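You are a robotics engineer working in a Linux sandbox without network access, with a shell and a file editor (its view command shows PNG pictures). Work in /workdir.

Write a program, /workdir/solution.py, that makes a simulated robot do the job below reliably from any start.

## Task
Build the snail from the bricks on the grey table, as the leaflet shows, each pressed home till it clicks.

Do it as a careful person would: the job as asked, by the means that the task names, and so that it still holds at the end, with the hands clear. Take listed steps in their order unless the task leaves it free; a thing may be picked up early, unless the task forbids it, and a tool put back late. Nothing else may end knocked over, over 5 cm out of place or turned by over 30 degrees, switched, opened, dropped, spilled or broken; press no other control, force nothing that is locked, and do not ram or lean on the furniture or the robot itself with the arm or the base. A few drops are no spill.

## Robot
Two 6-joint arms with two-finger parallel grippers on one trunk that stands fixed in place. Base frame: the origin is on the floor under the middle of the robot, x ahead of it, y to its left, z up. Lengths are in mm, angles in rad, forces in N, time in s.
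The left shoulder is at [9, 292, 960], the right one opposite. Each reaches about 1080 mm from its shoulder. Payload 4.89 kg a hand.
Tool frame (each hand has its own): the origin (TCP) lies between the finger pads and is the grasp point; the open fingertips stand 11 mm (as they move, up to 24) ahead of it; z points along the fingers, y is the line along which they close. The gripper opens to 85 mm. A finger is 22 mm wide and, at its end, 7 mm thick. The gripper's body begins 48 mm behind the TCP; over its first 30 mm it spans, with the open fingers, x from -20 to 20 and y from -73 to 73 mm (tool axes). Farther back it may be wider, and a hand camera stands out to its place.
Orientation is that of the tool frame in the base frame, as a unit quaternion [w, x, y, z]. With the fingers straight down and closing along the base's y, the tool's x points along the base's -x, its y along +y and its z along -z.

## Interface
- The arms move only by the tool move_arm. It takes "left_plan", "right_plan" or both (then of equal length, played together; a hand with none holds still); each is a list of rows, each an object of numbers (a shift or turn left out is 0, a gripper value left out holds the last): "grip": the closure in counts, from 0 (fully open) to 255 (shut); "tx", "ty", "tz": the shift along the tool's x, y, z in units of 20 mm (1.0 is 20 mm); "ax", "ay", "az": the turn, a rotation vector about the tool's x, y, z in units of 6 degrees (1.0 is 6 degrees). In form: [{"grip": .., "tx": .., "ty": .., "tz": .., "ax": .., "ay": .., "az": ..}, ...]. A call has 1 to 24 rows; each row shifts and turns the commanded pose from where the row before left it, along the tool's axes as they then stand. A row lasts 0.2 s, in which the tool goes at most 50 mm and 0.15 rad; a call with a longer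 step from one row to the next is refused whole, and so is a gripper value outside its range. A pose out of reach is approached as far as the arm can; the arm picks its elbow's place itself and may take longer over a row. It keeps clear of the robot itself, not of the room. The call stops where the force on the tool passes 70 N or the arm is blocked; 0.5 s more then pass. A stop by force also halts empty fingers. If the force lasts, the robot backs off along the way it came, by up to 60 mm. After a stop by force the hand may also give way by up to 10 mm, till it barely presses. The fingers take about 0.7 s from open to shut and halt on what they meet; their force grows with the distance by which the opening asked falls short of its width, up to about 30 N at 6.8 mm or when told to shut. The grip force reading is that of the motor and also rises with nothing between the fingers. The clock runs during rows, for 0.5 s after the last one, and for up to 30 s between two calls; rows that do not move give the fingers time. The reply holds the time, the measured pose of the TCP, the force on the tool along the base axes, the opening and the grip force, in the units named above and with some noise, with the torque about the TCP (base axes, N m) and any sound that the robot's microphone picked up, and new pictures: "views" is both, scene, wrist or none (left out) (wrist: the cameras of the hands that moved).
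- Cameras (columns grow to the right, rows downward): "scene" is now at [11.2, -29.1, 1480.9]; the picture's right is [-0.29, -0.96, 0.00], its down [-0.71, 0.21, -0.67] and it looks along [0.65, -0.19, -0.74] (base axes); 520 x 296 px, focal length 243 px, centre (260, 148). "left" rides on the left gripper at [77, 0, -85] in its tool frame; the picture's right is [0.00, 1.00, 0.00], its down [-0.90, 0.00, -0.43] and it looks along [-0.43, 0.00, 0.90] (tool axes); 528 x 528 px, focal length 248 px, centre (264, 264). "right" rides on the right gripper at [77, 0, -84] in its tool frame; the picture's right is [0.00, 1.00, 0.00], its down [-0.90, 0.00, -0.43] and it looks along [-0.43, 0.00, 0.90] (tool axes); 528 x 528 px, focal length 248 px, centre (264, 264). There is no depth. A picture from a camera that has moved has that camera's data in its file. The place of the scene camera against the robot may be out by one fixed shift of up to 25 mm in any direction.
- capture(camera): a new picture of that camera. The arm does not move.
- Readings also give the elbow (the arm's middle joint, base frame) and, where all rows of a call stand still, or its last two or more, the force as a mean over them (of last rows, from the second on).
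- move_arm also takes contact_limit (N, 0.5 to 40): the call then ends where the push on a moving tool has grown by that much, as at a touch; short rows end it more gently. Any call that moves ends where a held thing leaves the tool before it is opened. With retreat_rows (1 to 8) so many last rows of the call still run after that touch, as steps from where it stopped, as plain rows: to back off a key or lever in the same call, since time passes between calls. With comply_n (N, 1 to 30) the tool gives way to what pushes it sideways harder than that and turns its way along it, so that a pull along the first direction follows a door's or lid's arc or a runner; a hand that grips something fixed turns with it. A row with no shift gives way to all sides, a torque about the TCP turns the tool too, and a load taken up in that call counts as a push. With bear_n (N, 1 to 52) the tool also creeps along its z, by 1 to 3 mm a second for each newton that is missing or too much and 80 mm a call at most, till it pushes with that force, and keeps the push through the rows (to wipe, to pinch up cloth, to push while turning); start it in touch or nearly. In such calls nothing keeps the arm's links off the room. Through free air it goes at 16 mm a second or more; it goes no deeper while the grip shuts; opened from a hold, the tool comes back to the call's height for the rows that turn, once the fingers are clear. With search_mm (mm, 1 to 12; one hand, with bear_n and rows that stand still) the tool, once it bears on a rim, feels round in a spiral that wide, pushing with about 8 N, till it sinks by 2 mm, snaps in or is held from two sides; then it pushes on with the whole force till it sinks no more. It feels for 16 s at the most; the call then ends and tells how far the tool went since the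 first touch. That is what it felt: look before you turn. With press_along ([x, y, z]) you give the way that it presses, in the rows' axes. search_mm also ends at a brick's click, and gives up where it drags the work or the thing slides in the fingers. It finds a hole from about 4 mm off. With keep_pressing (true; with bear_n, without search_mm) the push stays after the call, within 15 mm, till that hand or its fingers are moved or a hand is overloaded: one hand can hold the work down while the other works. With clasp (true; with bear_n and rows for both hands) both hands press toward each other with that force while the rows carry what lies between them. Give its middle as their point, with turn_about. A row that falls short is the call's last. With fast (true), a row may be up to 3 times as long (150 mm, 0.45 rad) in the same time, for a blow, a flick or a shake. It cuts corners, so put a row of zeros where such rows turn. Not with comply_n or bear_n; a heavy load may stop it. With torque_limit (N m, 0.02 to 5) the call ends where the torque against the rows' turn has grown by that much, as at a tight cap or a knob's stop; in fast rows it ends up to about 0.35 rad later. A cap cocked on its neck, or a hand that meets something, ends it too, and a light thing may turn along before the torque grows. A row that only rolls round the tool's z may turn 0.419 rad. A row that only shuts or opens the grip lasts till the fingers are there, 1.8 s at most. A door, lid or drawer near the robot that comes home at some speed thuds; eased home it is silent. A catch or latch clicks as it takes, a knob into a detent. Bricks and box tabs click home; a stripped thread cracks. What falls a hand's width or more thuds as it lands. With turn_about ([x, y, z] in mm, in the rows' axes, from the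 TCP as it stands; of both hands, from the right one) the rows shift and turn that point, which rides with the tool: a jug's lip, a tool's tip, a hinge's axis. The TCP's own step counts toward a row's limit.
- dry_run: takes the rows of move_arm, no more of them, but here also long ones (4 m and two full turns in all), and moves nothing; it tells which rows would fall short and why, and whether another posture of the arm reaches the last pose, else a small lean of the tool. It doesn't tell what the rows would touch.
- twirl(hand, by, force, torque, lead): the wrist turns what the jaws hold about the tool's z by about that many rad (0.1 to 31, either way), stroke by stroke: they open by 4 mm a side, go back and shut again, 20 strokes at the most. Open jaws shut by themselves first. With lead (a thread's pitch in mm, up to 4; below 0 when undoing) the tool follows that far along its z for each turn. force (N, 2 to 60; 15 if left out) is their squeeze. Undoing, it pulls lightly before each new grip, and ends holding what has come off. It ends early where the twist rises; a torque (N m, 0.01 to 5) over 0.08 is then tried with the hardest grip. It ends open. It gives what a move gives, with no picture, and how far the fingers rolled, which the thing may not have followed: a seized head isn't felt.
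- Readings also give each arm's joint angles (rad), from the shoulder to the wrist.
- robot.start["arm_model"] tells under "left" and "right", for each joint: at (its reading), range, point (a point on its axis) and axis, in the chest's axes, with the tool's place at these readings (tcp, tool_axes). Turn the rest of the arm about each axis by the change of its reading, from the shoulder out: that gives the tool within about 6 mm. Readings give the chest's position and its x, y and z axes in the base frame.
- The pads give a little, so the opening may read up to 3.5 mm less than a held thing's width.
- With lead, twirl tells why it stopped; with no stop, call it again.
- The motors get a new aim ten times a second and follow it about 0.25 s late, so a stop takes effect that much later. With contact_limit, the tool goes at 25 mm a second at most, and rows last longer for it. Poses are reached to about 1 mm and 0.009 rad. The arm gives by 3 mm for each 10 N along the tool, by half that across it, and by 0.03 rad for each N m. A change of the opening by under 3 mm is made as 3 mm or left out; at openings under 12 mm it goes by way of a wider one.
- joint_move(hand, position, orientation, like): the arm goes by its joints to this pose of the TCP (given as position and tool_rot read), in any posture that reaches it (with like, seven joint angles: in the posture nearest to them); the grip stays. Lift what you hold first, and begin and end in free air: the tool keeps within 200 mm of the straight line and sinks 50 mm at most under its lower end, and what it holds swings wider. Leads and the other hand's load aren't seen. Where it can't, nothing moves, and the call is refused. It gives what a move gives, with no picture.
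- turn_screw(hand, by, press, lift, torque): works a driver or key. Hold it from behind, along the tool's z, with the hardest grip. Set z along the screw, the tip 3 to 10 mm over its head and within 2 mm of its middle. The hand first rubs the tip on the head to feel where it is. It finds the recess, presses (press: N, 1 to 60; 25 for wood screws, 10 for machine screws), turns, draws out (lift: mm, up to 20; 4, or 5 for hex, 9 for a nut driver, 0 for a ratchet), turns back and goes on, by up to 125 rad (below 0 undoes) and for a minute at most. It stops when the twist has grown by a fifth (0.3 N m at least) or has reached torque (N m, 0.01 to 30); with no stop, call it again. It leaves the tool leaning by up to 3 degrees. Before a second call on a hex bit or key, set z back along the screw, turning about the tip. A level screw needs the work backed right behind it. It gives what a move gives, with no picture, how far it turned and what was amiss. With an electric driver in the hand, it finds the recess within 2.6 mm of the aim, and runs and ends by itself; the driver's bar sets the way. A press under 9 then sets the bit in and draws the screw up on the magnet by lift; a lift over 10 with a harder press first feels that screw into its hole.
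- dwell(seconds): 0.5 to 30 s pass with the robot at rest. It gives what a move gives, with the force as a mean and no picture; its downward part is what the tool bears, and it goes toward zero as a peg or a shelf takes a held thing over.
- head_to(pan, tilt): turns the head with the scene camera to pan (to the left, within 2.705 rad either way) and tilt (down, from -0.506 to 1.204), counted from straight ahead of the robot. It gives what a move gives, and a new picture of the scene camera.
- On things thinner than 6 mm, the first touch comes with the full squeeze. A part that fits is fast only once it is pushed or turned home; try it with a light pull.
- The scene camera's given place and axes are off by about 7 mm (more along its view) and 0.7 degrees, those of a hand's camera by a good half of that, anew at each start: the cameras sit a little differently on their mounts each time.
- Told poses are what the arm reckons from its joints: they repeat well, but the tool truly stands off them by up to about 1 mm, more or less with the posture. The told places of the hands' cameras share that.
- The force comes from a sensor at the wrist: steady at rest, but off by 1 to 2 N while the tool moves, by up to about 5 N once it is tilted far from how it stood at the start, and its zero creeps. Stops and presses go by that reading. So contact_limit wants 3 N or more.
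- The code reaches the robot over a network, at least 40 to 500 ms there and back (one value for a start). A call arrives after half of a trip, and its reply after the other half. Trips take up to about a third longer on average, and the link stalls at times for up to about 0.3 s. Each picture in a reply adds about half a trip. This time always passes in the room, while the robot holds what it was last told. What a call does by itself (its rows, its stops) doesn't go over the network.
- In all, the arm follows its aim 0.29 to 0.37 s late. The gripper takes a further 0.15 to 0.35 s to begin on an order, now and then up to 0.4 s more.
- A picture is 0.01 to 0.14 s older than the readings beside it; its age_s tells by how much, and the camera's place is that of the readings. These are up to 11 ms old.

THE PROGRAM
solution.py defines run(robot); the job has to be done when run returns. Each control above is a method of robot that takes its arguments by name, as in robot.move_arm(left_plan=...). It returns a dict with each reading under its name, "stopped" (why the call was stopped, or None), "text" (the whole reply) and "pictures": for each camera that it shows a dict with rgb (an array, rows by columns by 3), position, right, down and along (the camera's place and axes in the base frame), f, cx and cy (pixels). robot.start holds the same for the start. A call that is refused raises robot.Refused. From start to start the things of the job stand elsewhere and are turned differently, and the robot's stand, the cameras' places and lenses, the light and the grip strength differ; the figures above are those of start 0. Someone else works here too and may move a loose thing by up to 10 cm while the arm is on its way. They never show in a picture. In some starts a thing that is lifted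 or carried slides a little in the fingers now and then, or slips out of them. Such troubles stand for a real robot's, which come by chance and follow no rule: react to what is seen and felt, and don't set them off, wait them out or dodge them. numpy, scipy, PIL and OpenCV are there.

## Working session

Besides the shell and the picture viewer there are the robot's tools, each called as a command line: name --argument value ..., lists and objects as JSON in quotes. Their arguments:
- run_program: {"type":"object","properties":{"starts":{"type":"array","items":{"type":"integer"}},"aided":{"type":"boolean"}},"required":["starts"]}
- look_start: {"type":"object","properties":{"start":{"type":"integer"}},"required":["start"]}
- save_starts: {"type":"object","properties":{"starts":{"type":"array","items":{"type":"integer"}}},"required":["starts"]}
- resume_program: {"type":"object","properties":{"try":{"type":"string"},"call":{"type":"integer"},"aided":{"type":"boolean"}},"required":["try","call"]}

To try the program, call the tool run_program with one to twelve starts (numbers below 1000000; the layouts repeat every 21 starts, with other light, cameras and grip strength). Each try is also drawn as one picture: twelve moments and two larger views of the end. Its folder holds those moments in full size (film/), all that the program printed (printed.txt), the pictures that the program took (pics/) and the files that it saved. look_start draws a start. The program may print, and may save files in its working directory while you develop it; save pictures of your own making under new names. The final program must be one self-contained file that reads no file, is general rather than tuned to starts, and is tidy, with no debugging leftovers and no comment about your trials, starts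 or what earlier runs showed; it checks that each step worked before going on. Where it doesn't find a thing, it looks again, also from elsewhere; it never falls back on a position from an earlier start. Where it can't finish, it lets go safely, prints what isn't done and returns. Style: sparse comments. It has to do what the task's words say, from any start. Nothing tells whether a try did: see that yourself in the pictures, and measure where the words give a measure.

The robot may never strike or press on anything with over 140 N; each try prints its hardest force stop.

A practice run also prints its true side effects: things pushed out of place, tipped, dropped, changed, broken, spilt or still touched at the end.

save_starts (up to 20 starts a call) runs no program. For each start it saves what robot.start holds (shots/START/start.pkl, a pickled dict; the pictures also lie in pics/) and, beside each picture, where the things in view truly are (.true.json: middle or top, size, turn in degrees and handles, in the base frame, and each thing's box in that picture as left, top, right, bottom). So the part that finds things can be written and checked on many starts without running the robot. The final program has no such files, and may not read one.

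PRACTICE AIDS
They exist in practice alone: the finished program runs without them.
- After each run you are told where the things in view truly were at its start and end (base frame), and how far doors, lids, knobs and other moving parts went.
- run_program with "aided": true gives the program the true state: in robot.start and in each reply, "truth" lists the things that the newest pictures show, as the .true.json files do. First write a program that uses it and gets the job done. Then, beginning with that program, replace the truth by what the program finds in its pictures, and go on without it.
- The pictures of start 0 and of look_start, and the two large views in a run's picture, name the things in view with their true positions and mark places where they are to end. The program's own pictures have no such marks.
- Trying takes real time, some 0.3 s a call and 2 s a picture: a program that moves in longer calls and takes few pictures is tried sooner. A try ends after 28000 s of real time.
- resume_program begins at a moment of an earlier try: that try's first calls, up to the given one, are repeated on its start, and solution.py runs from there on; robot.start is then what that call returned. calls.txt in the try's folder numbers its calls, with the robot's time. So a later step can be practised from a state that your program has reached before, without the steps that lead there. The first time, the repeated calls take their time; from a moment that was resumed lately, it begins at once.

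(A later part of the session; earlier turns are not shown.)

```bash
cd /workdir && cat src/e_hand.py
```

```text
# ---------------------------------------------------------------- moving and looking

class Worker:
    """The working arm: it moves round what stands on the table, and looks."""

    def __init__(self, robot, hand):
        self.arm, self.table = Arm(robot, hand), Table()
        self.mount, self.camera = np.eye(4), inv(self.arm.pose) @ told_camera(robot.start["pictures"][hand])
        self.held = self.hold = None

    def slack(self, poses, gap, skip=(), load=None):
        """The least clearance of hand, load and arm over the poses; far below zero if one is out of reach."""
        balls = []
        for T in poses:
            chain, spare, spin = self.arm.posture(T)
            if spare < 3 or abs(spin) > self.arm.spin_range - 0.06:
                return -1e3
            balls.append(np.vstack([chain[0] - 30 * T[:3, 2], *np.linspace(chain[:-1], chain[1:], 4),
                                    np.linspace(chain[2], chain[3], 9)]))
        points = hand_points(round(gap))
        if load is not None:
            points = np.vstack([points, load])
        return min(self.table.clearance(np.array(balls), 45, skip),
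                   self.table.clearance(np.array([apply(T, points) for T in poses]), 0, skip))

    def route(self, goal, gap):
        """Poses of a clear way to the goal, as low and as straight as may be."""
        arm, start = self.arm, self.arm.aim
        load = apply(self.hold, np.vstack([self.held.shape.edge, self.held.shape.outline])) if self.held else None
        ends = self.slack([start], gap, load=load), self.slack([goal], gap, load=load)
        if ends[1] < 0:
            return None
        margin = min(14, min(ends) - 0.5)
        low, high = sorted((start[2, 3], goal[2, 3]))
        ways = itertools.product((high, high + 30, high + 70, high + 130, high + 220), (0, 50, 110, 200))
        for height, back in [(low, 0), *sorted(ways, key=sum)]:
            tops = [raised(T, max(height - T[2, 3], 0)) for T in (start, goal)]
            inner = [frame(unit((arm.base - T[:3, 3]) * (1, 1, 0)) * back) @ T for T in tops]
            for corners in ([start, tops[0], *inner, tops[1], goal], [start, *inner, goal])[:1 + (back > 0)]:
                legs = [arm.between(A, B, 40) for A, B in zip(corners, corners[1:]) if not np.allclose(A, B)]
                poses = [T for leg in legs for T in leg + leg[-1:]][:-1] or [goal]
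                fine = [T for A, B in zip(corners, corners[1:]) for T in arm.between(A, B, 20, 0.15)]
                if self.slack(fine, gap, load=load) >= margin:
                    return poses
        return None

    def move(self, poses, **options):
        stopped = self.arm.follow(poses, **options)
        if self.held and (self.arm.gap < 20 or "left the tool" in (stopped or "")):
            self.lose()
        if stopped and "contact_limit" not in options:
            raise Mishap("the arm was stopped: " + stopped)
        return stopped

    def lose(self):
        brick, self.held = self.held, None
        self.table.lost_at = self.arm.pose[:3, 3]
        raise Mishap(f"the {brick.colour} {brick.kind} left the fingers")

    def shift(self, goal, step=45.0, **options):
        return self.move(self.arm.between(self.arm.aim, goal, step), **options)

    def travel(self, goal, gap=None, look=False):
        poses = self.route(goal, max(gap or 0, self.arm.gap))
        if poses is None:
            raise Mishap("no clear way")
        self.move(poses, gap=gap, look=look)

    def view(self):
        """The picture that came with the last move, or a new one."""
        arm = self.arm
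        pictures = arm.reply.get("pictures") or {}
        if arm.hand not in pictures:
            pictures = arm.robot.capture(camera=arm.hand)["pictures"]
        view = View(pictures[arm.hand], self.mount, arm.pose, arm.gap)
        self.table.leaflet.mask(view)
        return view

    def see(self):
        view = self.view()
        self.table.update(view, [(self.held.shape, self.arm.pose @ self.hold)] if self.held else [])
        return view

    def look_at(self, point, distance=215, yaw=None, side=0.0):
        """Takes the camera to where it shows the point well, if there is such a place."""
        arm = self.arm
        spot = self.camera[:3, 3] + distance * unit(np.array([-0.14, side, 1]))
        out = unit((point - arm.base) * (1, 1, 0))
        now, spin = yaw_of(arm.aim @ frame(axes=FINGERS_DOWN)), arm.posture(arm.aim)[2]
        options = []
        for tilt, change in itertools.product((0, 0.25, 0.5, 0.75), np.arange(-6, 6) * np.pi / 6):
            axes = turn(np.cross(out, UP) * tilt) @ tool_pose(0, (now if yaw is None else yaw) + change)[:3, :3]
            T = frame(point - axes @ spot, axes)
            effort = abs(arm.posture(T)[2] - spin) if yaw is None else 2 * abs(change)
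            options.append((5 * tilt + effort, T))
        for _, T in sorted(options, key=lambda option: option[0]):
            poses = self.slack([T], 85) > 15 and self.route(T, 85)
            if poses:
                self.move(poses, gap=None if self.held else 85, look=True)
                return True
        return False

    def scout(self, target):
        """Finds the leaflet and the table's height in pairs of pictures from high up."""
        arm, table = self.arm, self.table
        start, found = arm.pose[:3, 3] + UP * 40, None
        for swing in (0, 0, 0.5, -0.5):
            yaw, views = np.arctan2(*(target - start)[1::-1]) + swing, []
            for side in (-50, 50):
                self.shift(tool_pose(start + heading(yaw + np.pi / 2) * side, yaw, 0.75), look=True)
                views.append(View(arm.reply["pictures"][arm.hand], tool=arm.pose))
            pixels = match_views(*views)
            points, near = triangulate(*views, *pixels)
            points, pixels = points[near], [p[near] for p in pixels]
            sheet = Leaflet.pick(points)
            if sheet.sum() < 25:
                continue
            leaflet = Leaflet(points[sheet], 0)
            front, target = apply(inv(leaflet.face), points)[:, 2], points[sheet].mean(0)
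            coloured = sample(cv2.dilate(views[0].colour, np.ones((3, 3))), pixels[0], cv2.INTER_NEAREST) > 0
            heights = points[coloured & (front > 20) & (front < 300), 2]
            if len(heights) >= 5 and (not found or leaflet.printed > table.leaflet.printed):
                table.level, found = np.median(heights) - 14, views
                table.leaflet = Leaflet(points[sheet], table.level)
                self.sheet_views = views, [p[sheet] for p in pixels]
                if leaflet.printed > 170:
                    break
        if not found:
            raise GiveUp("the leaflet was not found")
        return found

    def spots(self, distance=170):
        """Places all along the table, the nearest to the hand first."""
        grid = apply(self.table.leaflet.foot, box(np.arange(-3, 4) * distance, [-140], [0]))
        grid = list(grid[norm(grid - self.arm.base) < 1200])
        while grid:
            yield grid.pop(int(norm(np.array(grid) - self.arm.pose[:3, 3]).argmin()))

    def first_plate(self, views):
        """Finds the plate while the table's height is known only roughly."""
        table = self.table
        for view in views:
            table.leaflet.mask(view)
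        guesses = [T[:3, 3] for T in (table.guess_plate(view) for view in views) if T is not None]
        for spot in itertools.chain(guesses[:1], self.spots()):
            for _ in range(2):
                if not self.look_at(spot):
                    break
                view = self.view()
                guess, fit = table.guess_plate(view), table.fit_plate(view, height=15)
                if fit and len(fit.studs) > 40:
                    table.plate, table.level = fit.T, fit.T[2, 3]
                    table.update(view)
                    return
                if guess is None:
                    break
                spot = guess[:3, 3]
        raise GiveUp("the plate was not found")

    def find_plate(self):
        table = self.table
        for spot in itertools.chain([table.plate[:3, 3]], self.spots()):
            if self.look_at(spot):
                self.see()
                if table.plate_seen:
                    return
        raise GiveUp("the plate was not found")

    def fingers_on_plate(self, drag=(0, 0, 0), doubt=10):
        """Sets the shut fingertips on the plate's studs, where they can also go along the drag."""
        arm, table = self.arm, self.table
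        plate, spin, options = table.plate, arm.posture(arm.aim)[2], []
        out = unit((plate[:3, 3] - arm.base) * (1, 1, 0))
        for place, quarter, tilt in itertools.product(box((0, -32, 32, -64, 64), (0, -32, 32), [THICK + STUD]),
                                                      range(4), (0, 0.3, 0.6)):
            axes = turn(np.cross(out, UP) * tilt) @ tool_pose(0, yaw_of(plate) + quarter * np.pi / 2)[:3, :3]
            T = frame(apply(plate, place) - axes[:, 2] * fingertip(0) + UP * 12 * tilt, axes)
            options.append((norm(place[:2]) / 25 + 15 * tilt + abs(arm.posture(T)[2] - spin), T))
        for _, T in sorted(options, key=lambda option: option[0]):
            over, moved = raised(T, 35), frame(drag) @ raised(T, 8)
            if self.slack([over, raised(T, 8)], 0) > 5 and self.slack([moved], 0, [*table.loose, *table.built]) > 5:
                self.travel(over, gap=0, look=True)
                self.see()
                if not table.plate_seen or norm(table.plate[:2, 3] - plate[:2, 3]) > 8:
                    raise Mishap("the plate has moved")
                self.shift(raised(T, doubt))
                if self.shift(raised(T, -doubt), 1.5, contact_limit=4):
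                    return
                self.shift(over)
                raise Mishap("the fingers missed the plate")
        raise GiveUp("the plate is out of reach")

    def feel_level(self):
        self.fingers_on_plate(doubt=20)
        level = apply(self.arm.pose, hand_points(0))[:, 2].min() - STUD - THICK
        self.shift(raised(self.arm.aim, 40))
        return level

    def calibrate(self, level):
        """Works out how the camera sits on the hand from views of the plate."""
        table, seen = self.table, []
        facing = np.arctan2(*(table.plate[:3, 3] - self.arm.base)[1::-1])
        for yaw, offset, distance in ((0, -35, 175), (0, 35, 200), (1.5, 0, 180), (-1.5, 0, 180)):
            if self.look_at(apply(table.plate, [offset, 0, 0]), distance, facing + yaw):
                view = self.view()
                fit = table.fit_plate(view, height=5)
                if fit and len(fit.studs) > 25:
                    seen.append((view, fit))
        if len(seen) < 3:
            return False

        def residuals(x):
            for view, _ in seen:
                view.remount(nudge(x[:6]))
            T = flat(x[6], x[7], level, x[8])
            misses = [view.project(apply(T, fit.studs)) - fit.pixels for view, fit in seen]
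            return np.r_[np.concatenate(misses).ravel() * 0.5, x[:3] / 4, x[3:6] / 0.005]

        result = least_squares(residuals, np.r_[np.zeros(6), table.plate[:2, 3], yaw_of(table.plate)])
        if np.std(residuals(result.x)[:-6]) > 0.25:
            return False
        self.mount, table.level, table.loose = nudge(result.x[:6]), level, []
        table.plate = flat(*result.x[6:8], level, result.x[8])
        views, pixels = self.sheet_views
        for view in views:
            view.remount(self.mount)
        table.leaflet = Leaflet(triangulate(*views, *pixels)[0], level)
        for view, _ in seen:
            table.update(view)
        return True

    def examine(self, colour, place):
        """Looks at a stray patch from above and, unless that settles it, from four sides."""
        arm, table = self.arm, self.table
        if not self.look_at(place, 200):
            return
        views = [self.see()]
        near = [p for p, _ in table.strays(views[0], colour) if norm(p - place) < 70]
        if not near or colour not in dict(table.missing()):
            return
        place, yaw = min(near, key=lambda p: norm(p - place)), yaw_of(arm.aim @ frame(axes=FINGERS_DOWN))
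        quarter = np.copysign(np.pi / 2, arm.posture(arm.aim)[2])
        for change, side in ((0, 0.75), (0, -0.75), (quarter, -0.75), (quarter, 0.75)):
            if self.look_at(place + UP * 8, 220, yaw + change, side):
                views.append(self.view())
        brick = table.identify(views, colour, place)
        if brick:
            table.add(brick)

    def search(self, done, near=None, times=3):
        """Looks along the table, and then again from elsewhere, till done() holds."""
        table = self.table
        rounds = [(220, None, 0.12), (190, 1.3, 0.12), (175, -1.3, 0.35)]
        for distance, yaw, table.spill in rounds[:times]:
            facing = None if yaw is None else yaw_of(table.leaflet.foot) + np.pi / 2 + yaw
            leads, tried = [], []
            for spot in itertools.chain([] if near is None else [near], self.spots()):
                if done():
                    return True
                if self.look_at(np.r_[spot[:2], table.level], distance, facing):
                    view = self.see()
                    leads += [(c, p) for c in dict(table.missing()) for p, _ in table.strays(view, c)]
                if spot is near:
                    self.follow_up([lead for lead in leads if norm(lead[1][:2] - near[:2]) < 130], tried, done)
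            self.follow_up(leads, tried, done)
        return done()

    def follow_up(self, leads, tried, done):
        for colour, place in leads:
            fresh = all(c != colour or norm(p - place) > 45 for c, p in tried)
            if fresh and colour in dict(self.table.missing()) and not done():
                tried.append((colour, place))
                self.examine(colour, place)
```

```bash
cd /workdir && cat src/f_build.py
```

```text
# ---------------------------------------------------------------- building

OPENING, DEPTH = 46, 4.7


def backed(T, distance):
    return T @ frame(-UP * distance)


def upright_pitch(hold):
    """The pitch of the tool at which the brick in it stands upright."""
    return np.arctan2(-hold[0, 2], -hold[2, 2])


def landing_pitches(hold, pitch):
    """Costs and pitches that leave a brick, taken at this pitch, upright, a quarter turn nearer to it, or as it lay."""
    upright = upright_pitch(hold)
    tilt, aims = abs(wrap(upright - pitch)), [(upright, 0.7, 0)]
    if tilt > 2:
        aims.append((upright - np.copysign(np.pi / 2, upright), 0.25, 4))
    if tilt > 0.7:
        aims.append((pitch, 0.01, 10))
    return [(extra + down ** 2 + 2.5 * abs(aim - down), down) for aim, within, extra in aims
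            for down in {np.clip(aim, -limit, limit) for limit in (0.55, 0.7, 0.85, 0.98)} if abs(aim - down) < within]


class Step:
    """One brick of the snail, with its seat in the plate's frame and its grips in its own."""

    def __init__(self, colour, kind, along, layer, spin, press):
        self.colour, self.kind, self.shape, self.layer = colour, kind, SHAPES[kind], layer
        self.pose = flat(along, 0, THICK + layer * HIGH, spin)
        self.press = np.array([press, 0, HIGH + STUD])
        place = self.shape.middle + (max(press, 13 - self.shape.size[0] / 2), 0, fingertip(32) - DEPTH)
        self.grips = [tool_pose(place, yaw) for yaw in (0, np.pi)]

    def __str__(self):
        return f"{self.colour} {self.kind}"


class Builder(Worker):
    def __init__(self, robot, hand):
        super().__init__(robot, hand)
        self.steps = [Step(*entry) for entry in SNAIL]

    def prepare(self, target):
        self.first_plate(self.scout(target))
        for _ in range(5):
            try:
                if self.calibrate(self.feel_level()):
                    self.search(lambda: not self.table.missing())
                    return
            except Mishap as mishap:
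                print("again:", mishap)
            self.find_plate()
        raise GiveUp("the plate could not be measured")

    def seat_grips(self, step, plate):
        """The step's grips with which the hand has room at its seat."""
        skip = [*self.table.loose, *self.table.built]
        return [grip for grip in step.grips
                if self.slack([raised(plate @ step.pose @ grip, h) for h in (6, 45)], OPENING, skip) > 7]

    def workable(self, plate):
        return all(self.seat_grips(step, plate) for step in self.steps[len(self.table.built):])

    def move_plate(self):
        """Slides the plate to the nearest place where the hand has room and reach all over it."""
        table, shape = self.table, SHAPES["plate"]
        corners, options = apply(table.plate, shape.corners), []
        for drag in sorted(box(np.arange(-195, 200, 15), np.arange(-195, 200, 15), [0]), key=norm)[1:]:
            swept = planes_of(np.vstack([corners, corners + drag]) * (1, 1, 9) - UP * (8 * table.level + 20))
            if (table.inland(corners + drag).min() > -25 and len(options) < 25
                    and outside(table.leaflet.planes, corners + drag).min() > 20
                    and all(self.workable(frame(drag - unit(drag) * spare) @ table.plate) for spare in (15, 0))):
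                in_way = [b for b in table.loose if outside(swept, apply(b.pose, b.shape.edge)).min() < 8]
                options.append((norm(drag) + 80 * len(in_way), drag, in_way, swept))
        if not options:
            raise GiveUp("there is no room for the plate")
        _, drag, in_way, swept = min(options, key=lambda option: option[0])
        if in_way:
            return self.relocate(in_way[0], swept)
        self.fingers_on_plate(drag)
        self.shift(raised(self.arm.aim, -5))
        self.shift(frame(drag) @ self.arm.aim, 10)
        table.plate = frame(drag) @ table.plate
        self.shift(raised(self.arm.aim, 45))
        self.find_plate()

    def plain_grasps(self, brick, step, grips):
        """Grasps from above that suit the seat, the least turning first."""
        arm, options = self.arm, []
        for grip, yaw in itertools.product(grips, np.arange(0, 6, brick.shape.symmetry)):
            pose = brick.pose @ flat(0, 0, 0, yaw)
            T = pose @ grip
            room = self.slack([backed(T, d) for d in (0, 15, 40)], OPENING, [brick])
            if room > 2 and brick.pose[2, 2] > 0.9:
                now, there, seat = (arm.posture(P)[2] for P in (arm.aim, T, self.table.plate @ step.pose @ grip))
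                blind = abs(apply(step.pose @ grip, self.camera[:3, 3])[0]) > 100
                options.append((abs(there - now) + abs(seat - there) + 3 * blind - room, T, inv(T) @ pose))
        return [option[1:] for option in sorted(options, key=lambda option: option[0])]

    def any_grasps(self, brick, most=None):
        """Clear grasps from any side, those first that let the brick be put down most nearly upright.

        Each is a tool pose, the brick's pose in the hand, the width, the opening, and the pitch to put it down."""
        shape, options = brick.shape, []
        middle = apply(brick.pose, shape.middle - (2.6 * (brick.kind == "slope"), 0, 0))
        for angle in np.arange(0, 6.2, np.pi / (12 if brick.kind == "round" else 2)):
            across, lengthwise = brick.pose[:3, :3] @ heading(angle), abs(np.cos(angle)) > 0.5
            width, wedge = shape.size[0 if lengthwise else 1], lengthwise and brick.kind == "slope"
            if abs(across[2]) > (0.14 if brick.kind == "round" else 0.6):
                continue
            ahead = unit(np.cross(across, UP))
            level = frame(middle, np.c_[-ahead, across, np.cross(across, ahead)])
            for pitch, depth in itertools.product(np.arange(-7, 8) * 0.14, (DEPTH + 4 * wedge, 1.5, -1.5)):
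                square = backed(level @ frame(axes=turn((0, -pitch, 0))), fingertip(width) - depth)
                hold = inv(square) @ brick.pose
                effort = pitch ** 2 + 0.2 * abs(pitch) + 0.2 * max(pitch, 0) + width / 100 + 2 * wedge - depth / 15
                options += [(effort + cost + 2 * abs(skew), skew, square, hold, width, down)
                            for cost, down in landing_pitches(hold, pitch) for skew in (0, -0.2, 0.2, -0.4, 0.4)]
        for _, skew, square, hold, width, down in sorted(options, key=lambda option: option[0])[:most]:
            T = flat(*middle, skew) @ frame(-middle) @ square
            opening = min(width / np.cos(skew) + 22 * abs(skew) + 14, 85)
            if all(self.slack([backed(T, d) for d in (0, 15, 40)], gap, [brick]) > 2 for gap in (width, opening)):
                yield T, hold, width, opening, down

    def take(self, brick, T, hold, width=32, opening=OPENING):
        arm, table, planned = self.arm, self.table, brick.pose
        self.travel(backed(T, 38), gap=opening, look=True)
        if self.see() is not brick.seen:
            if brick in table.loose and self.look_at(brick.middle, 190):
                if self.see() is not brick.seen and brick in table.loose:
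                    table.loose.remove(brick)
            if brick not in table.loose:
                raise Mishap(f"the {brick.colour} {brick.kind} is not where it was")
            self.travel(backed(T, 38), gap=opening)
        T = brick.pose @ inv(planned) @ T
        if self.slack([T], opening, [brick]) < 1:
            raise Mishap("no room for the fingers")
        self.shift(backed(T, 20))
        if self.shift(T, 4, contact_limit=5):
            self.shift(backed(T, 40))
            raise Mishap("the fingers met something")
        self.grasp(brick, hold, width)
        table.loose.remove(brick)
        self.shift(raised(arm.aim, 38), 20)

    def grasp(self, brick, hold, width):
        arm = self.arm
        arm.grip(0)
        if abs(arm.gap - width) > 3.5:
            arm.grip(min(width + 20, 85))
            self.shift(backed(arm.aim, 40))
            raise Mishap(f"the grip missed the {brick.colour} {brick.kind}")
        self.held, self.hold = brick, inv(arm.pose) @ arm.aim @ hold

    def release(self, gap=OPENING, look=False):
        self.held = None
        self.arm.grip(gap, look)

    def free_spots(self, brick, keep_off=()):
        table, radius = self.table, norm(brick.shape.size[:2]) / 2
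        spots = apply(table.leaflet.foot, box(np.arange(-700, 701, 20), np.arange(-400, 101, 20), [3]))
        spots = spots[(table.inland(spots) > 0) & (abs(norm(spots - self.arm.base) - 700) < 200)]
        things = [(b.shape, b.pose) for b in table.loose if b is not brick] + [(SHAPES["plate"], table.plate)]
        room = [outside(shape.planes, apply(inv(T), spots)) for shape, T in things]
        room += [outside(planes, spots) - 20 for planes in (table.leaflet.planes, *keep_off)]
        room = np.min([*room, table.inland(spots) + 22], axis=0) - radius
        cost = norm(spots - brick.middle) - 12 * room.clip(max=30)
        chosen = []
        for k in np.argsort(cost):
            if room[k] > 6 and len(chosen) < 10 and all(norm(spots[k] - other) > 35 for other in chosen):
                chosen.append(spots[k] - UP * 3)
        return chosen

    def landings(self, brick, hold, pitch, opening, spots, yaw):
        """Tool poses that put the brick down on the spots, the least turning first."""
        attitude = tool_pose(0, 0, pitch)
        feet = apply(attitude @ hold, brick.shape.outline)[:, 2].min()
        height = -min(feet, min(apply(attitude, hand_points(gap))[:, 2].min() for gap in (32, round(opening))) - 3)
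        if height + feet > 7:
            return
        attitude[:3, 3] = UP * height - apply(attitude @ hold, brick.shape.middle) * (1, 1, 0)
        for spot, change in itertools.product(spots, sorted(np.arange(-5, 7) * np.pi / 6, key=abs)):
            T = flat(*spot, yaw + change) @ attitude
            if self.slack([T, raised(T, 30), backed(T, 40)], opening, [brick]) > 2:
                yield T

    def relocate(self, brick, *keep_off):
        """Carries a brick to a free place, from where it can be taken for its seat or turned up further."""
        table = self.table
        step = next(s for s in self.steps[len(table.built):] if (s.colour, s.kind) == (brick.colour, brick.kind))
        grips, spots = self.seat_grips(step, table.plate) or step.grips, self.free_spots(brick, keep_off)
        hopeless = set()
        for T, hold, width, opening, pitch in self.any_grasps(brick):
            if (hold.tobytes(), pitch) in hopeless:
                continue
            hopeless.add((hold.tobytes(), pitch))
            for down in self.landings(brick, hold, pitch, opening, spots, yaw_of(T) + np.pi):
                there, old = down @ hold, brick.pose
                if there[2, 2] > 0.7:
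                    brick.pose = flat(*there[:2, 3], table.level, yaw_of(there))
                    suits = self.plain_grasps(brick, step, grips)
                else:
                    brick.pose = there
                    suits = next(self.any_grasps(brick, 60), None)
                brick.pose = old
                if suits:
                    print("relocate", step, old[2, 2].round(2), "pitch", np.arcsin(-T[2, 0]).round(2), round(pitch, 2), "left", there[2, 2].round(2), round(width))  #DEV
                    self.take(brick, T, hold, width, opening)
                    return self.set_down(down, opening)
        raise GiveUp(f"the {brick.colour} {brick.kind} cannot be taken")

    def set_down(self, T, opening):
        arm, table = self.arm, self.table
        self.travel(raised(T, 30))
        self.shift(raised(T, 14))
        self.shift(raised(T, -5), 2, contact_limit=3)
        table.lost_at = apply(arm.pose @ self.hold, self.held.shape.middle)
        self.release(opening)
        self.shift(raised(backed(arm.aim, 35), 20))
        self.search(lambda: not table.missing(), table.lost_at, 1)

    def put_aside(self):
        arm, brick = self.arm, self.held
        pitch = np.clip(upright_pitch(self.hold), -0.85, 0.85)
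        opening = min(arm.gap + 14, 85)
        for T in self.landings(brick, self.hold, pitch, opening, self.free_spots(brick), yaw_of(arm.aim) + np.pi):
            if self.route(raised(T, 30), arm.gap):
                return self.set_down(T, opening)
        raise GiveUp("there is no place to put the brick down")

    def fit_between_fingers(self, view, shape, T, sigma, reaches):
        view.paint(view.free, apply(T, shape.outline), 1)
        fit = Fit([view], shape, T, sigma, self.table.structure(), reaches, frame(T[:3, 3], self.arm.pose[:3, :3]))
        return fit.T if (fit.sound and fit.edge_share > 0.4) or fit.edge_share > 0.85 else None

    def check_hold(self, view):
        """Measures how the brick sits between the fingers; small changes of depth and tilt are taken for noise."""
        shape, before = self.held.shape, self.arm.pose @ self.hold
        spin = 0.15 if self.held.kind == "round" else 0.015
        for tilt in (0.025, 0.2):
            T = self.fit_between_fingers(view, shape, before, (4, 1.5, 4, 0.01, tilt, spin), (5, 3, 1.5, 1))
            if T is not None:
                break
        else:
            return False
        print("   hold", (inv(before) @ T)[:3, 3], 100 * rotvec((inv(before) @ T)[:3, :3]))  #DEV
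        if abs(T[2, 3] - before[2, 3]) < 1.5 and norm(T[:3, 2] - before[:3, 2]) < 0.05:
            steady = self.fit_between_fingers(view, shape, before, (4, 1.5, 0.15, 0.003, 0.003, spin), (4, 1.5, 1))
            T = T if steady is None else steady
        self.hold = inv(self.arm.pose) @ T
        return True

    def hover(self, step, height, aside=0.0):
        return self.table.plate @ frame([aside, 0, height]) @ step.pose @ inv(self.hold)

    def offset(self, step, pose):
        """A brick's pose against its seat: the shift in the base axes, and the worst miss of its corners."""
        seat = self.table.plate @ step.pose
        corners = step.shape.corners[step.shape.corners[:, 2] == 0]
        misses = apply(pose, corners) - apply(seat, corners)
        return misses.mean(0), round(norm(misses[:, :2]).max(), 2)

    def sight(self):
        """One picture for both the held brick and the plate."""
        view = self.view()
        if not self.check_hold(view):
            raise Mishap("the brick has shifted in the fingers")
        self.table.update(view, [(self.held.shape, self.arm.pose @ self.hold)])
        if not self.table.plate_seen:
            raise Mishap("the plate has moved")

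    def align(self, step):
        """Brings the held brick just over its studs, keeping off a neighbour on the way down."""
        arm, table = self.arm, self.table
        beside = [part.pose[0, 3] for part in table.built if part.layer == step.layer]
        aside = 2 * np.sign(step.pose[0, 3] - beside[0]) if beside else 0
        for _ in range(4):
            self.travel(self.hover(step, 34, aside), look=True)
            self.sight()
            if self.offset(step, arm.pose @ self.hold)[1] < 12:
                break
        self.shift(self.hover(step, 28, aside))
        if self.shift(self.hover(step, 8, aside), 4, contact_limit=5, look=True) and not arm.clicked:
            raise Mishap("the brick met something on its way down")

    def centre(self, step):
        arm = self.arm
        self.sight()
        self.shift(self.hover(step, 6.5))
        for _ in range(6):
            miss = self.offset(step, arm.pose @ self.hold)[0] * (1, 1, 0)
            if abs(miss).max() < 0.55:
                break
            self.shift(frame(-np.round(miss * 0.95)) @ arm.aim)

    def measure(self, step, pose, home=False):
        """Where a brick lies that is home, or that rests somewhere on the studs of its seat."""
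        view = self.view()
        self.table.update(view, [(step.shape, pose)])
        seat = self.table.plate @ step.pose
        if home:
            pose = self.fit_between_fingers(view, step.shape, seat, (1, 1, 0.01, 1e-4, 1e-4, 0.005), (2, 1))
        else:
            pose = self.fit_between_fingers(view, step.shape, frame([*pose[:2, 3], seat[2, 3] + 2.5], pose[:3, :3]),
                                            (4, 4, 2, 0.02, 0.02, 0.2), (6, 3, 1.5, 1))
        print("   measure", home, self.table.plate_seen, pose is not None and self.offset(step, pose))  #DEV
        return pose if self.table.plate_seen else None

    def press_top(self, step):
        """Presses on the studs with shut fingers, and harder if the brick is down but has not clicked."""
        arm = self.arm
        top = frame(apply(self.table.plate @ step.pose, step.press) + UP * fingertip(0), arm.aim[:3, :3])
        self.shift(raised(top, 16))
        arm.grip(0)
        self.shift(raised(top, -26), 2.5, contact_limit=34)
        print("   top", arm.clicked, round(arm.pose[2, 3] - top[2, 3], 1))  #DEV
        if not arm.clicked and arm.pose[2, 3] < top[2, 3] + 3.5:
            arm.follow([arm.aim] * 12, bear_n=52)
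            print("hard top", arm.clicked, round(arm.pose[2, 3] - top[2, 3], 1))  #DEV
            self.shift(raised(arm.aim, 36), 12)
            arm.aim = arm.pose
        self.shift(raised(top, 12))
        self.shift(raised(top, 12), gap=OPENING, look=True)

    def press_held(self, step):
        """Presses the brick onto its studs with the fingers; returns whether the studs have entered."""
        arm = self.arm
        self.centre(step)
        print("   hover", self.offset(step, arm.pose @ self.hold))  #DEV
        self.shift(raised(arm.aim, -16), 1.5, contact_limit=14, look=True)
        print("   press", arm.clicked, self.offset(step, arm.pose @ self.hold))  #DEV
        if arm.clicked:
            return True
        felt = self.offset(step, arm.pose @ self.hold)[0][2]
        pose = self.measure(step, arm.pose @ self.hold)
        if pose is not None:
            self.hold = inv(arm.pose) @ pose
        shift, miss = self.offset(step, arm.pose @ self.hold)
        height = (felt + shift[2]) / 2
        if height > 3.1 and miss < 2:
            start, middle = arm.pose[2, 3], frame(-shift * (0.7, 0.7, 0)) @ arm.aim
            circle = [frame(heading(k * np.pi / 6) * 1.4 - UP * (1.5 + k / 8)) @ middle for k in range(13)]
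            self.move(circle + [raised(middle, -d) for d in np.arange(3, 18, 1.4)], contact_limit=14, look=True)
            height += arm.pose[2, 3] - start
            print("   wiggle", arm.clicked, round(height, 1), self.offset(step, arm.pose @ self.hold))  #DEV
        return arm.clicked or height < 2 or (height < 3.7 and miss < 2)

    def seat(self, step):
        """Presses the held brick home, in the fingers or else from above."""
        arm, brick = self.arm, self.held
        arm.clicked = False
        self.align(step)
        for attempt in range(5):
            if arm.clicked or self.press_held(step) or attempt in (1, 3):
                pose = arm.pose @ self.hold
                self.release(look=arm.clicked)
                if not arm.clicked:
                    self.press_top(step)
                if arm.clicked:
                    return self.count_in(step)
                pose = self.measure(step, pose)
                if pose is None:
                    raise Mishap(f"the {step} left its seat")
                if self.offset(step, pose)[0][2] < 1.5:
                    self.press_top(step)
                    return self.count_in(step)
                self.shift(pose @ inv(self.hold), 8)
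                self.grasp(brick, self.hold, 32)
            self.shift(raised(arm.pose, 6), look=True)
        raise Mishap(f"the {step} did not go home")

    def count_in(self, step):
        """Bricks click with a little play, so the seats on this one follow where it has come to sit."""
        table = self.table
        pose = self.measure(step, table.plate @ step.pose, home=True)
        if pose is not None:
            change = inv(table.plate) @ pose @ inv(step.pose)
            for part in [step, *(s for s in self.steps if s.layer > step.layer
                                 and abs(s.pose[0, 3] - step.pose[0, 3]) < step.shape.size[0] / 2)]:
                part.pose = change @ part.pose
        table.built.append(step)
        self.shift(raised(self.arm.aim, 28))

    def advance(self):
        """Does the next thing that the next brick needs."""
        table = self.table
        step = self.steps[len(table.built)]

        def bricks():
            return [brick for brick in table.loose if (brick.colour, brick.kind) == (step.colour, step.kind)]

        if not self.workable(table.plate):
            print("move plate")  #DEV
            return self.move_plate()
        if not self.search(bricks, table.lost_at):
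            raise GiveUp(f"the {step} was not found")
        grips = self.seat_grips(step, table.plate)
        for brick in sorted(bricks(), key=lambda b: norm(b.middle - table.plate[:3, 3])):
            for T, hold in self.plain_grasps(brick, step, grips)[:1]:
                print(" take", step, self.arm.reply["time_s"])  #DEV
                self.take(brick, T, hold)
                return self.seat(step)
        self.relocate(min(bricks(), key=lambda b: norm(b.middle - self.arm.base)))

    def recover(self):
        """Gets clear, makes sure of the plate and frees the hand."""
        arm, table = self.arm, self.table
        self.shift(raised(arm.pose, max(table.level + 90 - arm.pose[2, 3], 25)))
        self.find_plate()
        if self.held:
            self.put_aside()
        else:
            self.search(lambda: not table.missing(), table.lost_at, 1)

    def build(self):
        troubled = False
        for _ in range(70):
            try:
                self.recover() if troubled else self.advance()
                troubled = False
            except (Mishap, self.arm.robot.Refused) as mishap:
                print("again:", mishap)
                troubled = True
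            if len(self.table.built) == len(self.steps):
                return
        raise GiveUp("too many mishaps")

    def withdraw(self):
        """Puts down what the hand still holds, and lifts it clear."""
        arm = self.arm
            if self.held:
                self.put_aside()
        if self.held:
            arm.go(raised(arm.aim, self.table.level + 20 - arm.aim[2, 3]), 3, contact_limit=4)
            self.release(arm.gap + 14)
        if self.table.level is not None:
            arm.go(raised(arm.aim, np.clip(self.table.level + 200 - arm.aim[2, 3], 0, 120)))


def find_work(robot):
    """Roughly where the green plate lies, from the head's camera."""
    reply = robot.start
    for pan in (None, -0.7, 0.7, 0):
        if pan is not None:
            reply = robot.head_to(pan=pan, tilt=0.8)
        view = View(reply["pictures"]["scene"])
        _, _, stats, middles = cv2.connectedComponentsWithStats(np.uint8(view.colour == COLOURS.index("green")))
        places, areas = view.on_level(middles[1:], 750), stats[1:, cv2.CC_STAT_AREA]
        areas = areas * (norm(places[:, :2]) < 1300)
        if len(areas) and areas.max() > 40:
            places = places[areas > 0.4 * areas.max()]
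            return places[norm(places[:, :2]).argmin()]
    raise GiveUp("the plate was not found")


def run(robot):
    builder = None
    try:
        target = find_work(robot)
        hand, idle = ("left", "right") if target[1] > 0 else ("right", "left")
        other = Arm(robot, idle)
        other.go(frame([330, np.sign(other.base[1]) * 130, 1250], other.pose[:3, :3]))
        builder = Builder(robot, hand)
        builder.prepare(target)
        t = builder.table; print(' level', round(t.level, 2), 'mount', builder.mount[:3, 3], 'leaflet', len(builder.sheet_views[1][0]), t.leaflet.foot[:3, 3], np.degrees(yaw_of(t.leaflet.foot)).round(1), t.leaflet.printed.round(), np.degrees(np.arcsin(t.leaflet.face[2, 2])).round(1), t.missing(), builder.arm.reply['time_s'])  #DEV
        builder.build()
    except Exception as reason:
        print("stopped:", reason)
        import traceback; isinstance(reason, GiveUp) or print(' ' + traceback.format_exc())  #DEV
    if builder:
        builder.withdraw()
    left = [f"{colour} {kind}" for colour, kind, *_ in SNAIL[len(builder.table.built) if builder else 0:]]
    print("not built in: " + ", ".join(left) if left else "the snail is built")
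```

```bash
cd /workdir && cat dev/state.py dev/cases.py dev/idt.py dev/ed.py dev/e8.py dev/wrap.py; cat /tmp/t.py; ls runs runs/*014* 
```

```text
import sys; sys.path[:0]=['/workdir/dev','/workdir']
from replay import *
import solution as S
from mont import mont
def state(run,k):
    """current-code Builder with the state that the try had at call k"""
    def patch(G): G['print']=lambda *a:None; G['Builder'].withdraw=lambda s:None
    G=play(run,k,patch=patch); O=G['B']; log=G['rob'].log
    class R: start=log[0][2]
    B=S.Builder(R,O.arm.hand); t,o=B.table,O.table
    B.mount=O.mount; t.level,t.plate,t.ground,t.lost_at=o.level,o.plate,list(o.ground),o.lost_at
    t.leaflet=object.__new__(S.Leaflet); t.leaflet.__dict__.update(o.leaflet.__dict__)
    for a,b in zip(B.steps,O.steps): a.pose=b.pose
    t.built=B.steps[:len(o.built)]; t.loose=[S.Brick(b.colour,b.kind,b.pose) for b in o.loose]
    if O.held: B.held,B.hold=S.Brick(O.held.colour,O.held.kind,O.held.pose),O.hold
    def view(j):
        B.arm.read(rgb(log[j][2])); B.arm.aim=B.arm.pose; return B.view()
    B.arm.read(log[k][2]); B.arm.aim=B.arm.pose
    return B,view,log
import sys, pickle, glob; sys.path[:0]=['/workdir/dev','/workdir']
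import numpy as np, cv2
from mont import mont
import solution as S
np.set_printoptions(precision=2,suppress=True,linewidth=200)
cases=[dict(c,run=f.split('/')[-2]) for f in sorted(glob.glob('/workdir/runs/*/cases.pkl')) for c in pickle.load(open(f,'rb'))]
cases=[c for c in cases if len(c['views'])>=4 and c['truth']['centre'][2]>700]
def setup(c):
    t=S.Table(); t.level=c['level']; t.plate=c['plate']; t.ground=list(c['ground'])
    t.leaflet=object.__new__(S.Leaflet); t.leaflet.__dict__.update(c['leaflet'])
    for (col,kind,pose),e in zip(c['built'],S.SNAIL):
        s=S.Step(*e); s.pose=pose; t.built.append(s)
    t.loose=[S.Brick(*b) for b in c['loose']]
    views=[]
    for pic,tool,gap in c['views']:
        v=S.View(pic,c['mount'],tool,gap); t.leaflet.mask(v); views.append(v)
    return t,views
def crop(v,p,half=45,k=2,im=None):
    im=v.rgb[:,:,::-1].astype(np.uint8) if im is None else im
    x,y=v.project(np.array(p,float))
    return cv2.resize(cv2.getRectSubPix(im,(2*half,2*half),(float(round(x))-0.5,float(round(y))-0.5)),None,fx=k,fy=k,interpolation=cv2.INTER_CUBIC)
if __name__=='__main__':
    ims=[];names=[]
    for i,c in enumerate(cases):
        print(i,c['run'],c['mode'],c['colour'],c['kind'],c['truth']['centre'],c['truth']['tilt'],len(c['views']))
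        t,views=setup(c)
        for j in range(5): ims.append(crop(views[min(j,len(views)-1)],c['truth']['centre'],32,2)); names.append(str(i))
    mont(ims,'/workdir/pics/m1.png',10,1,names)
from cases import *
import time
ims=[];names=[]; rng=np.random.default_rng(0)
sel=[int(a) for a in sys.argv[1:]] or range(len(cases))
for i in sel:
    c=cases[i]; t,views=setup(c); tr=np.array(c['truth']['centre'])
    if i in (1,10): t.built=[s for s in t.built if s.kind!='2x3']
    t.loose=[b for b in t.loose if S.norm(b.middle-tr)>20]
    t.missing=lambda:[(c['colour'],c['kind'])]
    st=t.strays(views[0],c['colour']); near=[p for p,o in st if S.norm(p-tr)<40]
    t0=time.time(); b=t.identify(views[(i==3):],c['colour'],near[0] if near else np.r_[tr[:2]+5,t.level+12])
    s=f"{i} {c['colour']} {c['kind']} strays {len(st)} {len(near)} t {time.time()-t0:.1f}"
    if b:
        tilt=np.degrees(np.arccos(b.pose[2,2]))
        s+=f" err {b.middle-tr} tilt {tilt:.0f}/{c['truth']['tilt']}"
    print(s)
    for v in views:
        im=v.rgb[:,:,::-1].astype(np.uint8).copy()
        for p,o in t.strays(v,c['colour']): cv2.polylines(im,[o],True,(0,255,0))
        if b:
            for p in v.project(S.apply(b.pose,b.shape.edge[v.shows(S.apply(b.pose,b.shape.edge),[(b.shape,b.pose)])])): cv2.circle(im,tuple(p.round().astype(int).tolist()),0,(255,0,255))
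            for p in v.project(S.apply(b.pose,b.shape.studs)): cv2.circle(im,tuple(p.round().astype(int).tolist()),1,(0,255,255))
        ims.append(crop(v,tr,48,1.33 if len(sel)>8 else 2.6,im)); names.append(str(i))
mont(ims,'/workdir/pics/m1.png',10 if len(sel)>8 else 5,1,names)
def sub(f,a,b,n=1):
    f='/workdir/src/'+{'a':'a_core','b':'b_vision','c':'c_arm','d':'d_table','e':'e_hand','f':'f_build'}[f]+'.py'
    s=open(f).read(); assert s.count(a)>=1,(f,a); open(f,'w').write(s.replace(a,b,n))
def cut(f,a,b,new):
    """replace from the text a up to (not including) the text b"""
    f='/workdir/src/'+{'a':'a_core','b':'b_vision','c':'c_arm','d':'d_table','e':'e_hand','f':'f_build'}[f]+'.py'
    s=open(f).read(); i=s.index(a); j=s.index(b,i+1) if b else len(s); open(f,'w').write(s[:i]+new+s[j:])

_seat = Builder.seat
def _dropping(B, step):
    t, arm = B.table, B.arm
    if not hasattr(B, 'rng'): B.rng, B.dropped = np.random.default_rng(int(abs(t.plate[0, 3]) * 100)), set()
    rng, n = B.rng, len(t.built)
    if n in B.dropped or n < 2: return _seat(B, step)
    B.dropped.add(n)
    if n < 10 and rng.random() < 0.45: return _seat(B, step)
    mode = rng.choice(['tilt', 'roll', 'plate', 'edge', 'struct', 'struct'])
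    spots = B.free_spots(B.held)
    for k in range(300):
        yaw = rng.uniform(-3, 3); p = spots[rng.integers(len(spots))]; h = 60 + 19 * max(s.layer for s in t.built)
        if mode == 'tilt': T = tool_pose(p + UP * 55, yaw, rng.choice([-1, 1]) * 1.03)
        if mode == 'roll': T = tool_pose(p + UP * 70, yaw, 0, rng.choice([-1, 1]) * 1.0)
        if mode == 'plate': T = tool_pose(apply(t.plate, [rng.uniform(-60, 60), rng.choice([-36, 36]), h + 30]), yaw)
        if mode == 'edge': T = tool_pose(apply(t.plate, [rng.uniform(-60, 60), rng.choice([-50, 50]), h + 30]), yaw)
        if mode == 'struct': T = tool_pose(apply(t.plate, [rng.uniform(-60, 60), rng.uniform(-22, 22), h + 40]), yaw)
        if B.slack([T], 75) > 10 and B.route(T, 75): break
    else: return _seat(B, step)
    B.travel(T); arm.grip(75); print('DROP', mode, step)
    B.lose()
Builder.seat = _dropping


import pickle as _pickle, time as _time, builtins as _b
np.set_printoptions(precision=2, suppress=True, linewidth=200)
_lines = []
class _Rec:
    def __init__(self, robot):
        self._r, self.start, self.Refused, self.log, self.truth = robot, robot.start, robot.Refused, [], {}
        self._add('start', {}, robot.start)
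    def _add(self, name, kw, r):
        d = dict(r); d.pop('text', None)
        if d.get('pictures'): d['pictures'] = {c: {k: (v if k != 'rgb' else None) for k, v in p.items()} for c, p in d['pictures'].items()}
        self.log.append((name, kw, d))
    def __getattr__(self, name):
        def f(**kw):
            r = getattr(self._r, name)(**kw); self._add(name, kw, r); return r
        return f
_run = run
def run(robot):
    global print
    rec = _Rec(robot)
    def print(*a):
        line = ' '.join(str(x) for x in a).replace('np.float64', '').replace('array', '')
        _lines.append(f'{len(rec.log) - 1} {line}')
        if not line.startswith(' '): _b.print(len(rec.log) - 1, line[:110])
    try: _run(rec)
    except GiveUp as e: print("GIVEUP", e)
    finally:
        _pickle.dump(rec.log, open('log.pkl', 'wb')); open('full.txt', 'w').write('\n'.join(_lines) + '\n')
import sys; sys.path[:0]=['/workdir/dev']
from cases import *
from replay import loadlog
import time
S.print=print
for i,c in enumerate(cases):
    if i in (1,10): continue
    d,log=loadlog('13:'+c['run'].split('start')[1])
    class R: start=log[0][2]
    B=S.Builder(R,'right'); B.table,views=setup(c); t=B.table; B.arm.aim=B.arm.pose=views[-1].tool
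    tr=np.array(c['truth']['centre']); t.loose=[b for b in t.loose if S.norm(b.middle-tr)>20]
    t.missing=lambda:[(c['colour'],c['kind'])]
    S.print=lambda *a:None
    b=t.identify(views[(i==3):],c['colour'],np.r_[tr[:2]+5,t.level+12]); t.add(b); S.print=print
    B.take=lambda *a:None; B.set_down=lambda *a:None; t0=time.time()
    print(i,end=' ')
    try: B.relocate(b)
    except S.GiveUp as e: print(e)
    if time.time()-t0>3: print('   t',round(time.time()-t0,1))
runs:
002_start1
003_start2
004_start0
005_start2
006_start4
007_start4
008_start4
009_start4
010_start4
011_start0
011_start1
011_start12
011_start15
011_start2
012_start10
012_start11
012_start12
012_start13
012_start14
012_start15
012_start2
012_start3
012_start5
012_start7
012_start8
012_start9
013_start16
013_start17
013_start18
013_start19
013_start3
013_start6
014_start24
014_start27
014_start37
014_start38
014_start39
014_start40

runs/014_start24:
calls.txt
film
film.png
full.txt
log.pkl
pics
printed.txt
solution.py

runs/014_start27:
calls.txt
film
film.png
full.txt
log.pkl
pics
printed.txt
solution.py

runs/014_start37:
calls.txt
film
film.png
full.txt
log.pkl
pics
printed.txt
solution.py

runs/014_start38:
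calls.txt
film
film.png
full.txt
log.pkl
pics
printed.txt
solution.py

runs/014_start39:
calls.txt
film
film.png
full.txt
log.pkl
pics
printed.txt
solution.py

runs/014_start40:
calls.txt
film
film.png
full.txt
log.pkl
pics
printed.txt
solution.py
```

```bash
cd /workdir && cat dev/replay.py
```

```text
"""python dev/replay.py RUN [stop_call]: replays the try's own solution.py (or CUR=1: the current one) on its replies."""
import sys, os, pickle, glob, cv2, numpy as np
sys.path[:0]=['/workdir','/workdir/dev']
class End(Exception): pass
def loadlog(run):
    a,_,b=str(run).partition(":"); d=glob.glob(f"/workdir/runs/{int(a):03d}_start{b or chr(42)}")[0]; log=pickle.load(open(d+'/log.pkl','rb'))
    files={c:sorted(glob.glob(f'{d}/pics/*_{c}.png'),key=lambda f:int(os.path.basename(f).split('_')[0])) for c in('left','right','scene')}
    for n,k,r in log:
        for c,p in (r.get('pictures') or {}).items(): p['file']=files[c].pop(0)
    return d,log
def rgb(r):
    for p in (r.get('pictures') or {}).values():
        if p['rgb'] is None: p['rgb']=cv2.imread(p['file'])[:,:,::-1].copy()
    return r
class Robot:
    class Refused(Exception): pass
    def __init__(s,log,stop=10**9): s.log,s.k,s.stop=log,0,stop; s.start=rgb(log[0][2])
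    def __getattr__(s,name):
        def f(**kw):
            s.k+=1
            if s.k>=len(s.log) or s.k>s.stop: raise End()
            n,k,r=s.log[s.k]
            if n!=name or set(k)!=set(kw): print('DIVERGED at',s.k,n,name); raise End()
            return rgb(r)
        return f
def play(run,stop=10**9,cur=False,patch=None):
    d,log=loadlog(run); src=open('/workdir/solution.py' if cur else d+'/solution.py').read().split('import pickle as _pickle')[0]
    G={}; exec(compile(src,'sol','exec'),G); np.set_printoptions(precision=2,suppress=True,linewidth=200)
    init=G['Builder'].__init__
    def i2(self,*a): init(self,*a); G['B']=self
    G['Builder'].__init__=i2; G['rob']=Robot(log,stop)
    if patch: patch(G)
    try: G['run'](G['rob'])
    except End: pass
    except Exception as e: print('EXC',repr(e))
    return G
def calls(run,a=0,b=10**9):
    d,log=loadlog(run)
    for i,(n,k,r) in list(enumerate(log))[a:b]:
        if n=='start': continue
        h='left' if 'left_plan' in k else 'right'; rows=k.get(h+'_plan',[]); o={x:y for x,y in k.items() if 'plan' not in x and x!='views'}
        g=[x['grip'] for x in rows if 'grip' in x]
        print(i,n[:4],len(rows),*(['g',g[0]] if g else []),*o.values(),r.get(h+'_position'),r.get(h+'_finger_gap'),r.get(h+'_wrist_force'),r.get('heard') or '',(r.get('stopped') or '')[20:70],'PIC' if r.get('pictures') else '')
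def pics(run,ks,out='/workdir/pics/m1.png',cols=3,scale=1,crop=None):
    from mont import mont
    d,log=loadlog(run); ims=[cv2.imread(list(log[k][2]['pictures'].values())[-1]['file']) for k in ks]
    if crop: ims=[i[crop[1]:crop[3],crop[0]:crop[2]] for i in ims]
    mont(ims,out,cols,scale,[str(k) for k in ks])
def draw(v,fits,c=None,half=80,k=4):
    im=v.rgb[:,:,::-1].astype(np.uint8).copy(); im[v.free==0,2]+=40
    im=cv2.resize(im,None,fx=k,fy=k,interpolation=cv2.INTER_CUBIC)
    P=lambda p:tuple(((np.array(p)+0.5)*k-0.5).round().astype(int).tolist())
    for f in fits:
        pts,nr,px,st,e,s=f.dbg
        for p,q,s_ in zip(v.project(pts@f.T[:3,:3].T+f.T[:3,3]),px,st):
            cv2.circle(im,P(p),1,(255,255,0),-1)
            if s_: cv2.circle(im,P(q),1,(0,0,255),-1)
        for p in f.pixels: cv2.circle(im,P(p),2,(0,255,255),-1)
    if c is None: return im
    a=np.clip(np.array(P(c))-half*k,0,528*k-2*half*k); return im[a[1]:a[1]+2*half*k,a[0]:a[0]+2*half*k]
def spy(G):
    """records every Fit in G['fits'] as (call, view, shape name, fit)"""
    G['fits']=[]; init=G['Fit'].__init__; names={id(s):n for n,s in G['SHAPES'].items()}
    def i2(self,view,shape,*a,**k): init(self,view,shape,*a,**k); G['fits'].append((G['rob'].k,view,names.get(id(shape)),self)); del G['fits'][:-150]
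    G['Fit'].__init__=i2
if __name__=='__main__':
    a=sys.argv
    if a[1]=='calls': calls(a[2],*map(int,a[3:]))
    elif a[1]=='pics': pics(a[2],[int(x) for x in a[3:]])
    else: play(a[1],*map(int,a[2:]),cur=bool(os.environ.get('CUR')))
```

```bash
cd /workdir && for s in 37 39 27; do echo == $s; grep -v '^[0-9]*    \(hold\|hover\|press\|measure\|top\|wiggle\)' runs/014_start$s/full.txt | tail -22; done
```

```text
== 37
141 relocate red 2x2 1.0 pitch -0.42 -0.42 left 1.0 31
142 again: the red 2x2 is not where it was
144  take red 2x2 309.2
151 DROP tilt red 2x2
151 again: the red 2x2 left the fingers
159    identify red 1.0 ('2x2', ([ 877.96, -479.35,  751.36]), (-1.0))
159 relocate red 2x2 -1.0 pitch -0.7 0.86 left -0.0 31
175    identify red 1.09 ('2x2', ([ 884.77, -464.46,  755.39]), (0.0))
175 relocate red 2x2 0.0 pitch 0.42 -0.98 left 0.99 31
186  take red 2x2 397.5
198  take pink 2x2 418.8
205 DROP edge pink 2x2
205 again: the pink 2x2 left the fingers
207 relocate pink 2x2 1.0 pitch 0.14 0.14 left 1.0 31
218  take pink 2x2 451.3
230  take yellow 2x3 474.1
237 DROP edge yellow 2x3
237 again: the yellow 2x3 left the fingers
254    identify yellow 0.75 None
280    identify yellow 0.75 None
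287 stopped: the yellow 2x3 was not found
288 not built in: yellow 2x3, blue slope, blue slope, white round
== 39
131  take yellow slope 397.9
147  take yellow 2x3 422.9
164 relocate blue 2x4 1.0 pitch -0.28 -0.28 left 1.0 63
176  take blue 2x4 475.9
183 DROP edge blue 2x4
183 again: the blue 2x4 left the fingers
191    identify blue 1.23 ('2x4', ([ 855.24, -438.13,  756.22]), (0.93))
191  take blue 2x4 506.9
208  take yellow 2x2 539.9
215 DROP plate yellow 2x2
215 again: the yellow 2x2 left the fingers
217  take yellow 2x2 556.5
231  take red 2x2 585.7
238 DROP struct red 2x2
238 again: the red 2x2 left the fingers
246    identify red 0.75 None
259    identify red 0.75 None
271    identify red 0.75 None
277    identify red 0.75 None
291    identify red 0.75 None
298 stopped: the red 2x2 was not found
299 not built in: red 2x2, pink 2x2, yellow 2x3, blue slope, blue slope, white round
== 27
147    identify yellow 1.21 ('2x2', ([ 749.75, -289.72,  761.72]), (1.0))
147  take yellow 2x2 317.9
159  take red 2x2 343.1
166 DROP plate red 2x2
166 again: the red 2x2 left the fingers
176    identify red 1.0 ('2x2', ([ 681.12, -267.99,  751.33]), (-1.0))
176 relocate red 2x2 -1.0 pitch -0.7 0.86 left -0.0 31
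192    identify red 1.1 ('2x2', ([ 697.53, -245.13,  755.25]), (0.01))
192 relocate red 2x2 0.01 pitch 0.7 -0.87 left 1.0 31
205  take red 2x2 453.6
217  take pink 2x2 479.2
224 DROP plate pink 2x2
224 again: the pink 2x2 left the fingers
232    identify pink 1.19 ('2x2', ([ 730.22, -301.23,  761.74]), (1.0))
232 relocate pink 2x2 1.0 pitch -0.28 -0.28 left 1.0 31
244  take pink 2x2 532.2
256 relocate yellow 2x3 1.0 pitch 0.56 0.56 left 1.0 31
267  take yellow 2x3 574.1
274 DROP struct yellow 2x3
274 again: the yellow 2x3 left the fingers
308 stopped: the yellow 2x3 was not found
309 not built in: yellow 2x3, blue slope, blue slope, white round
```

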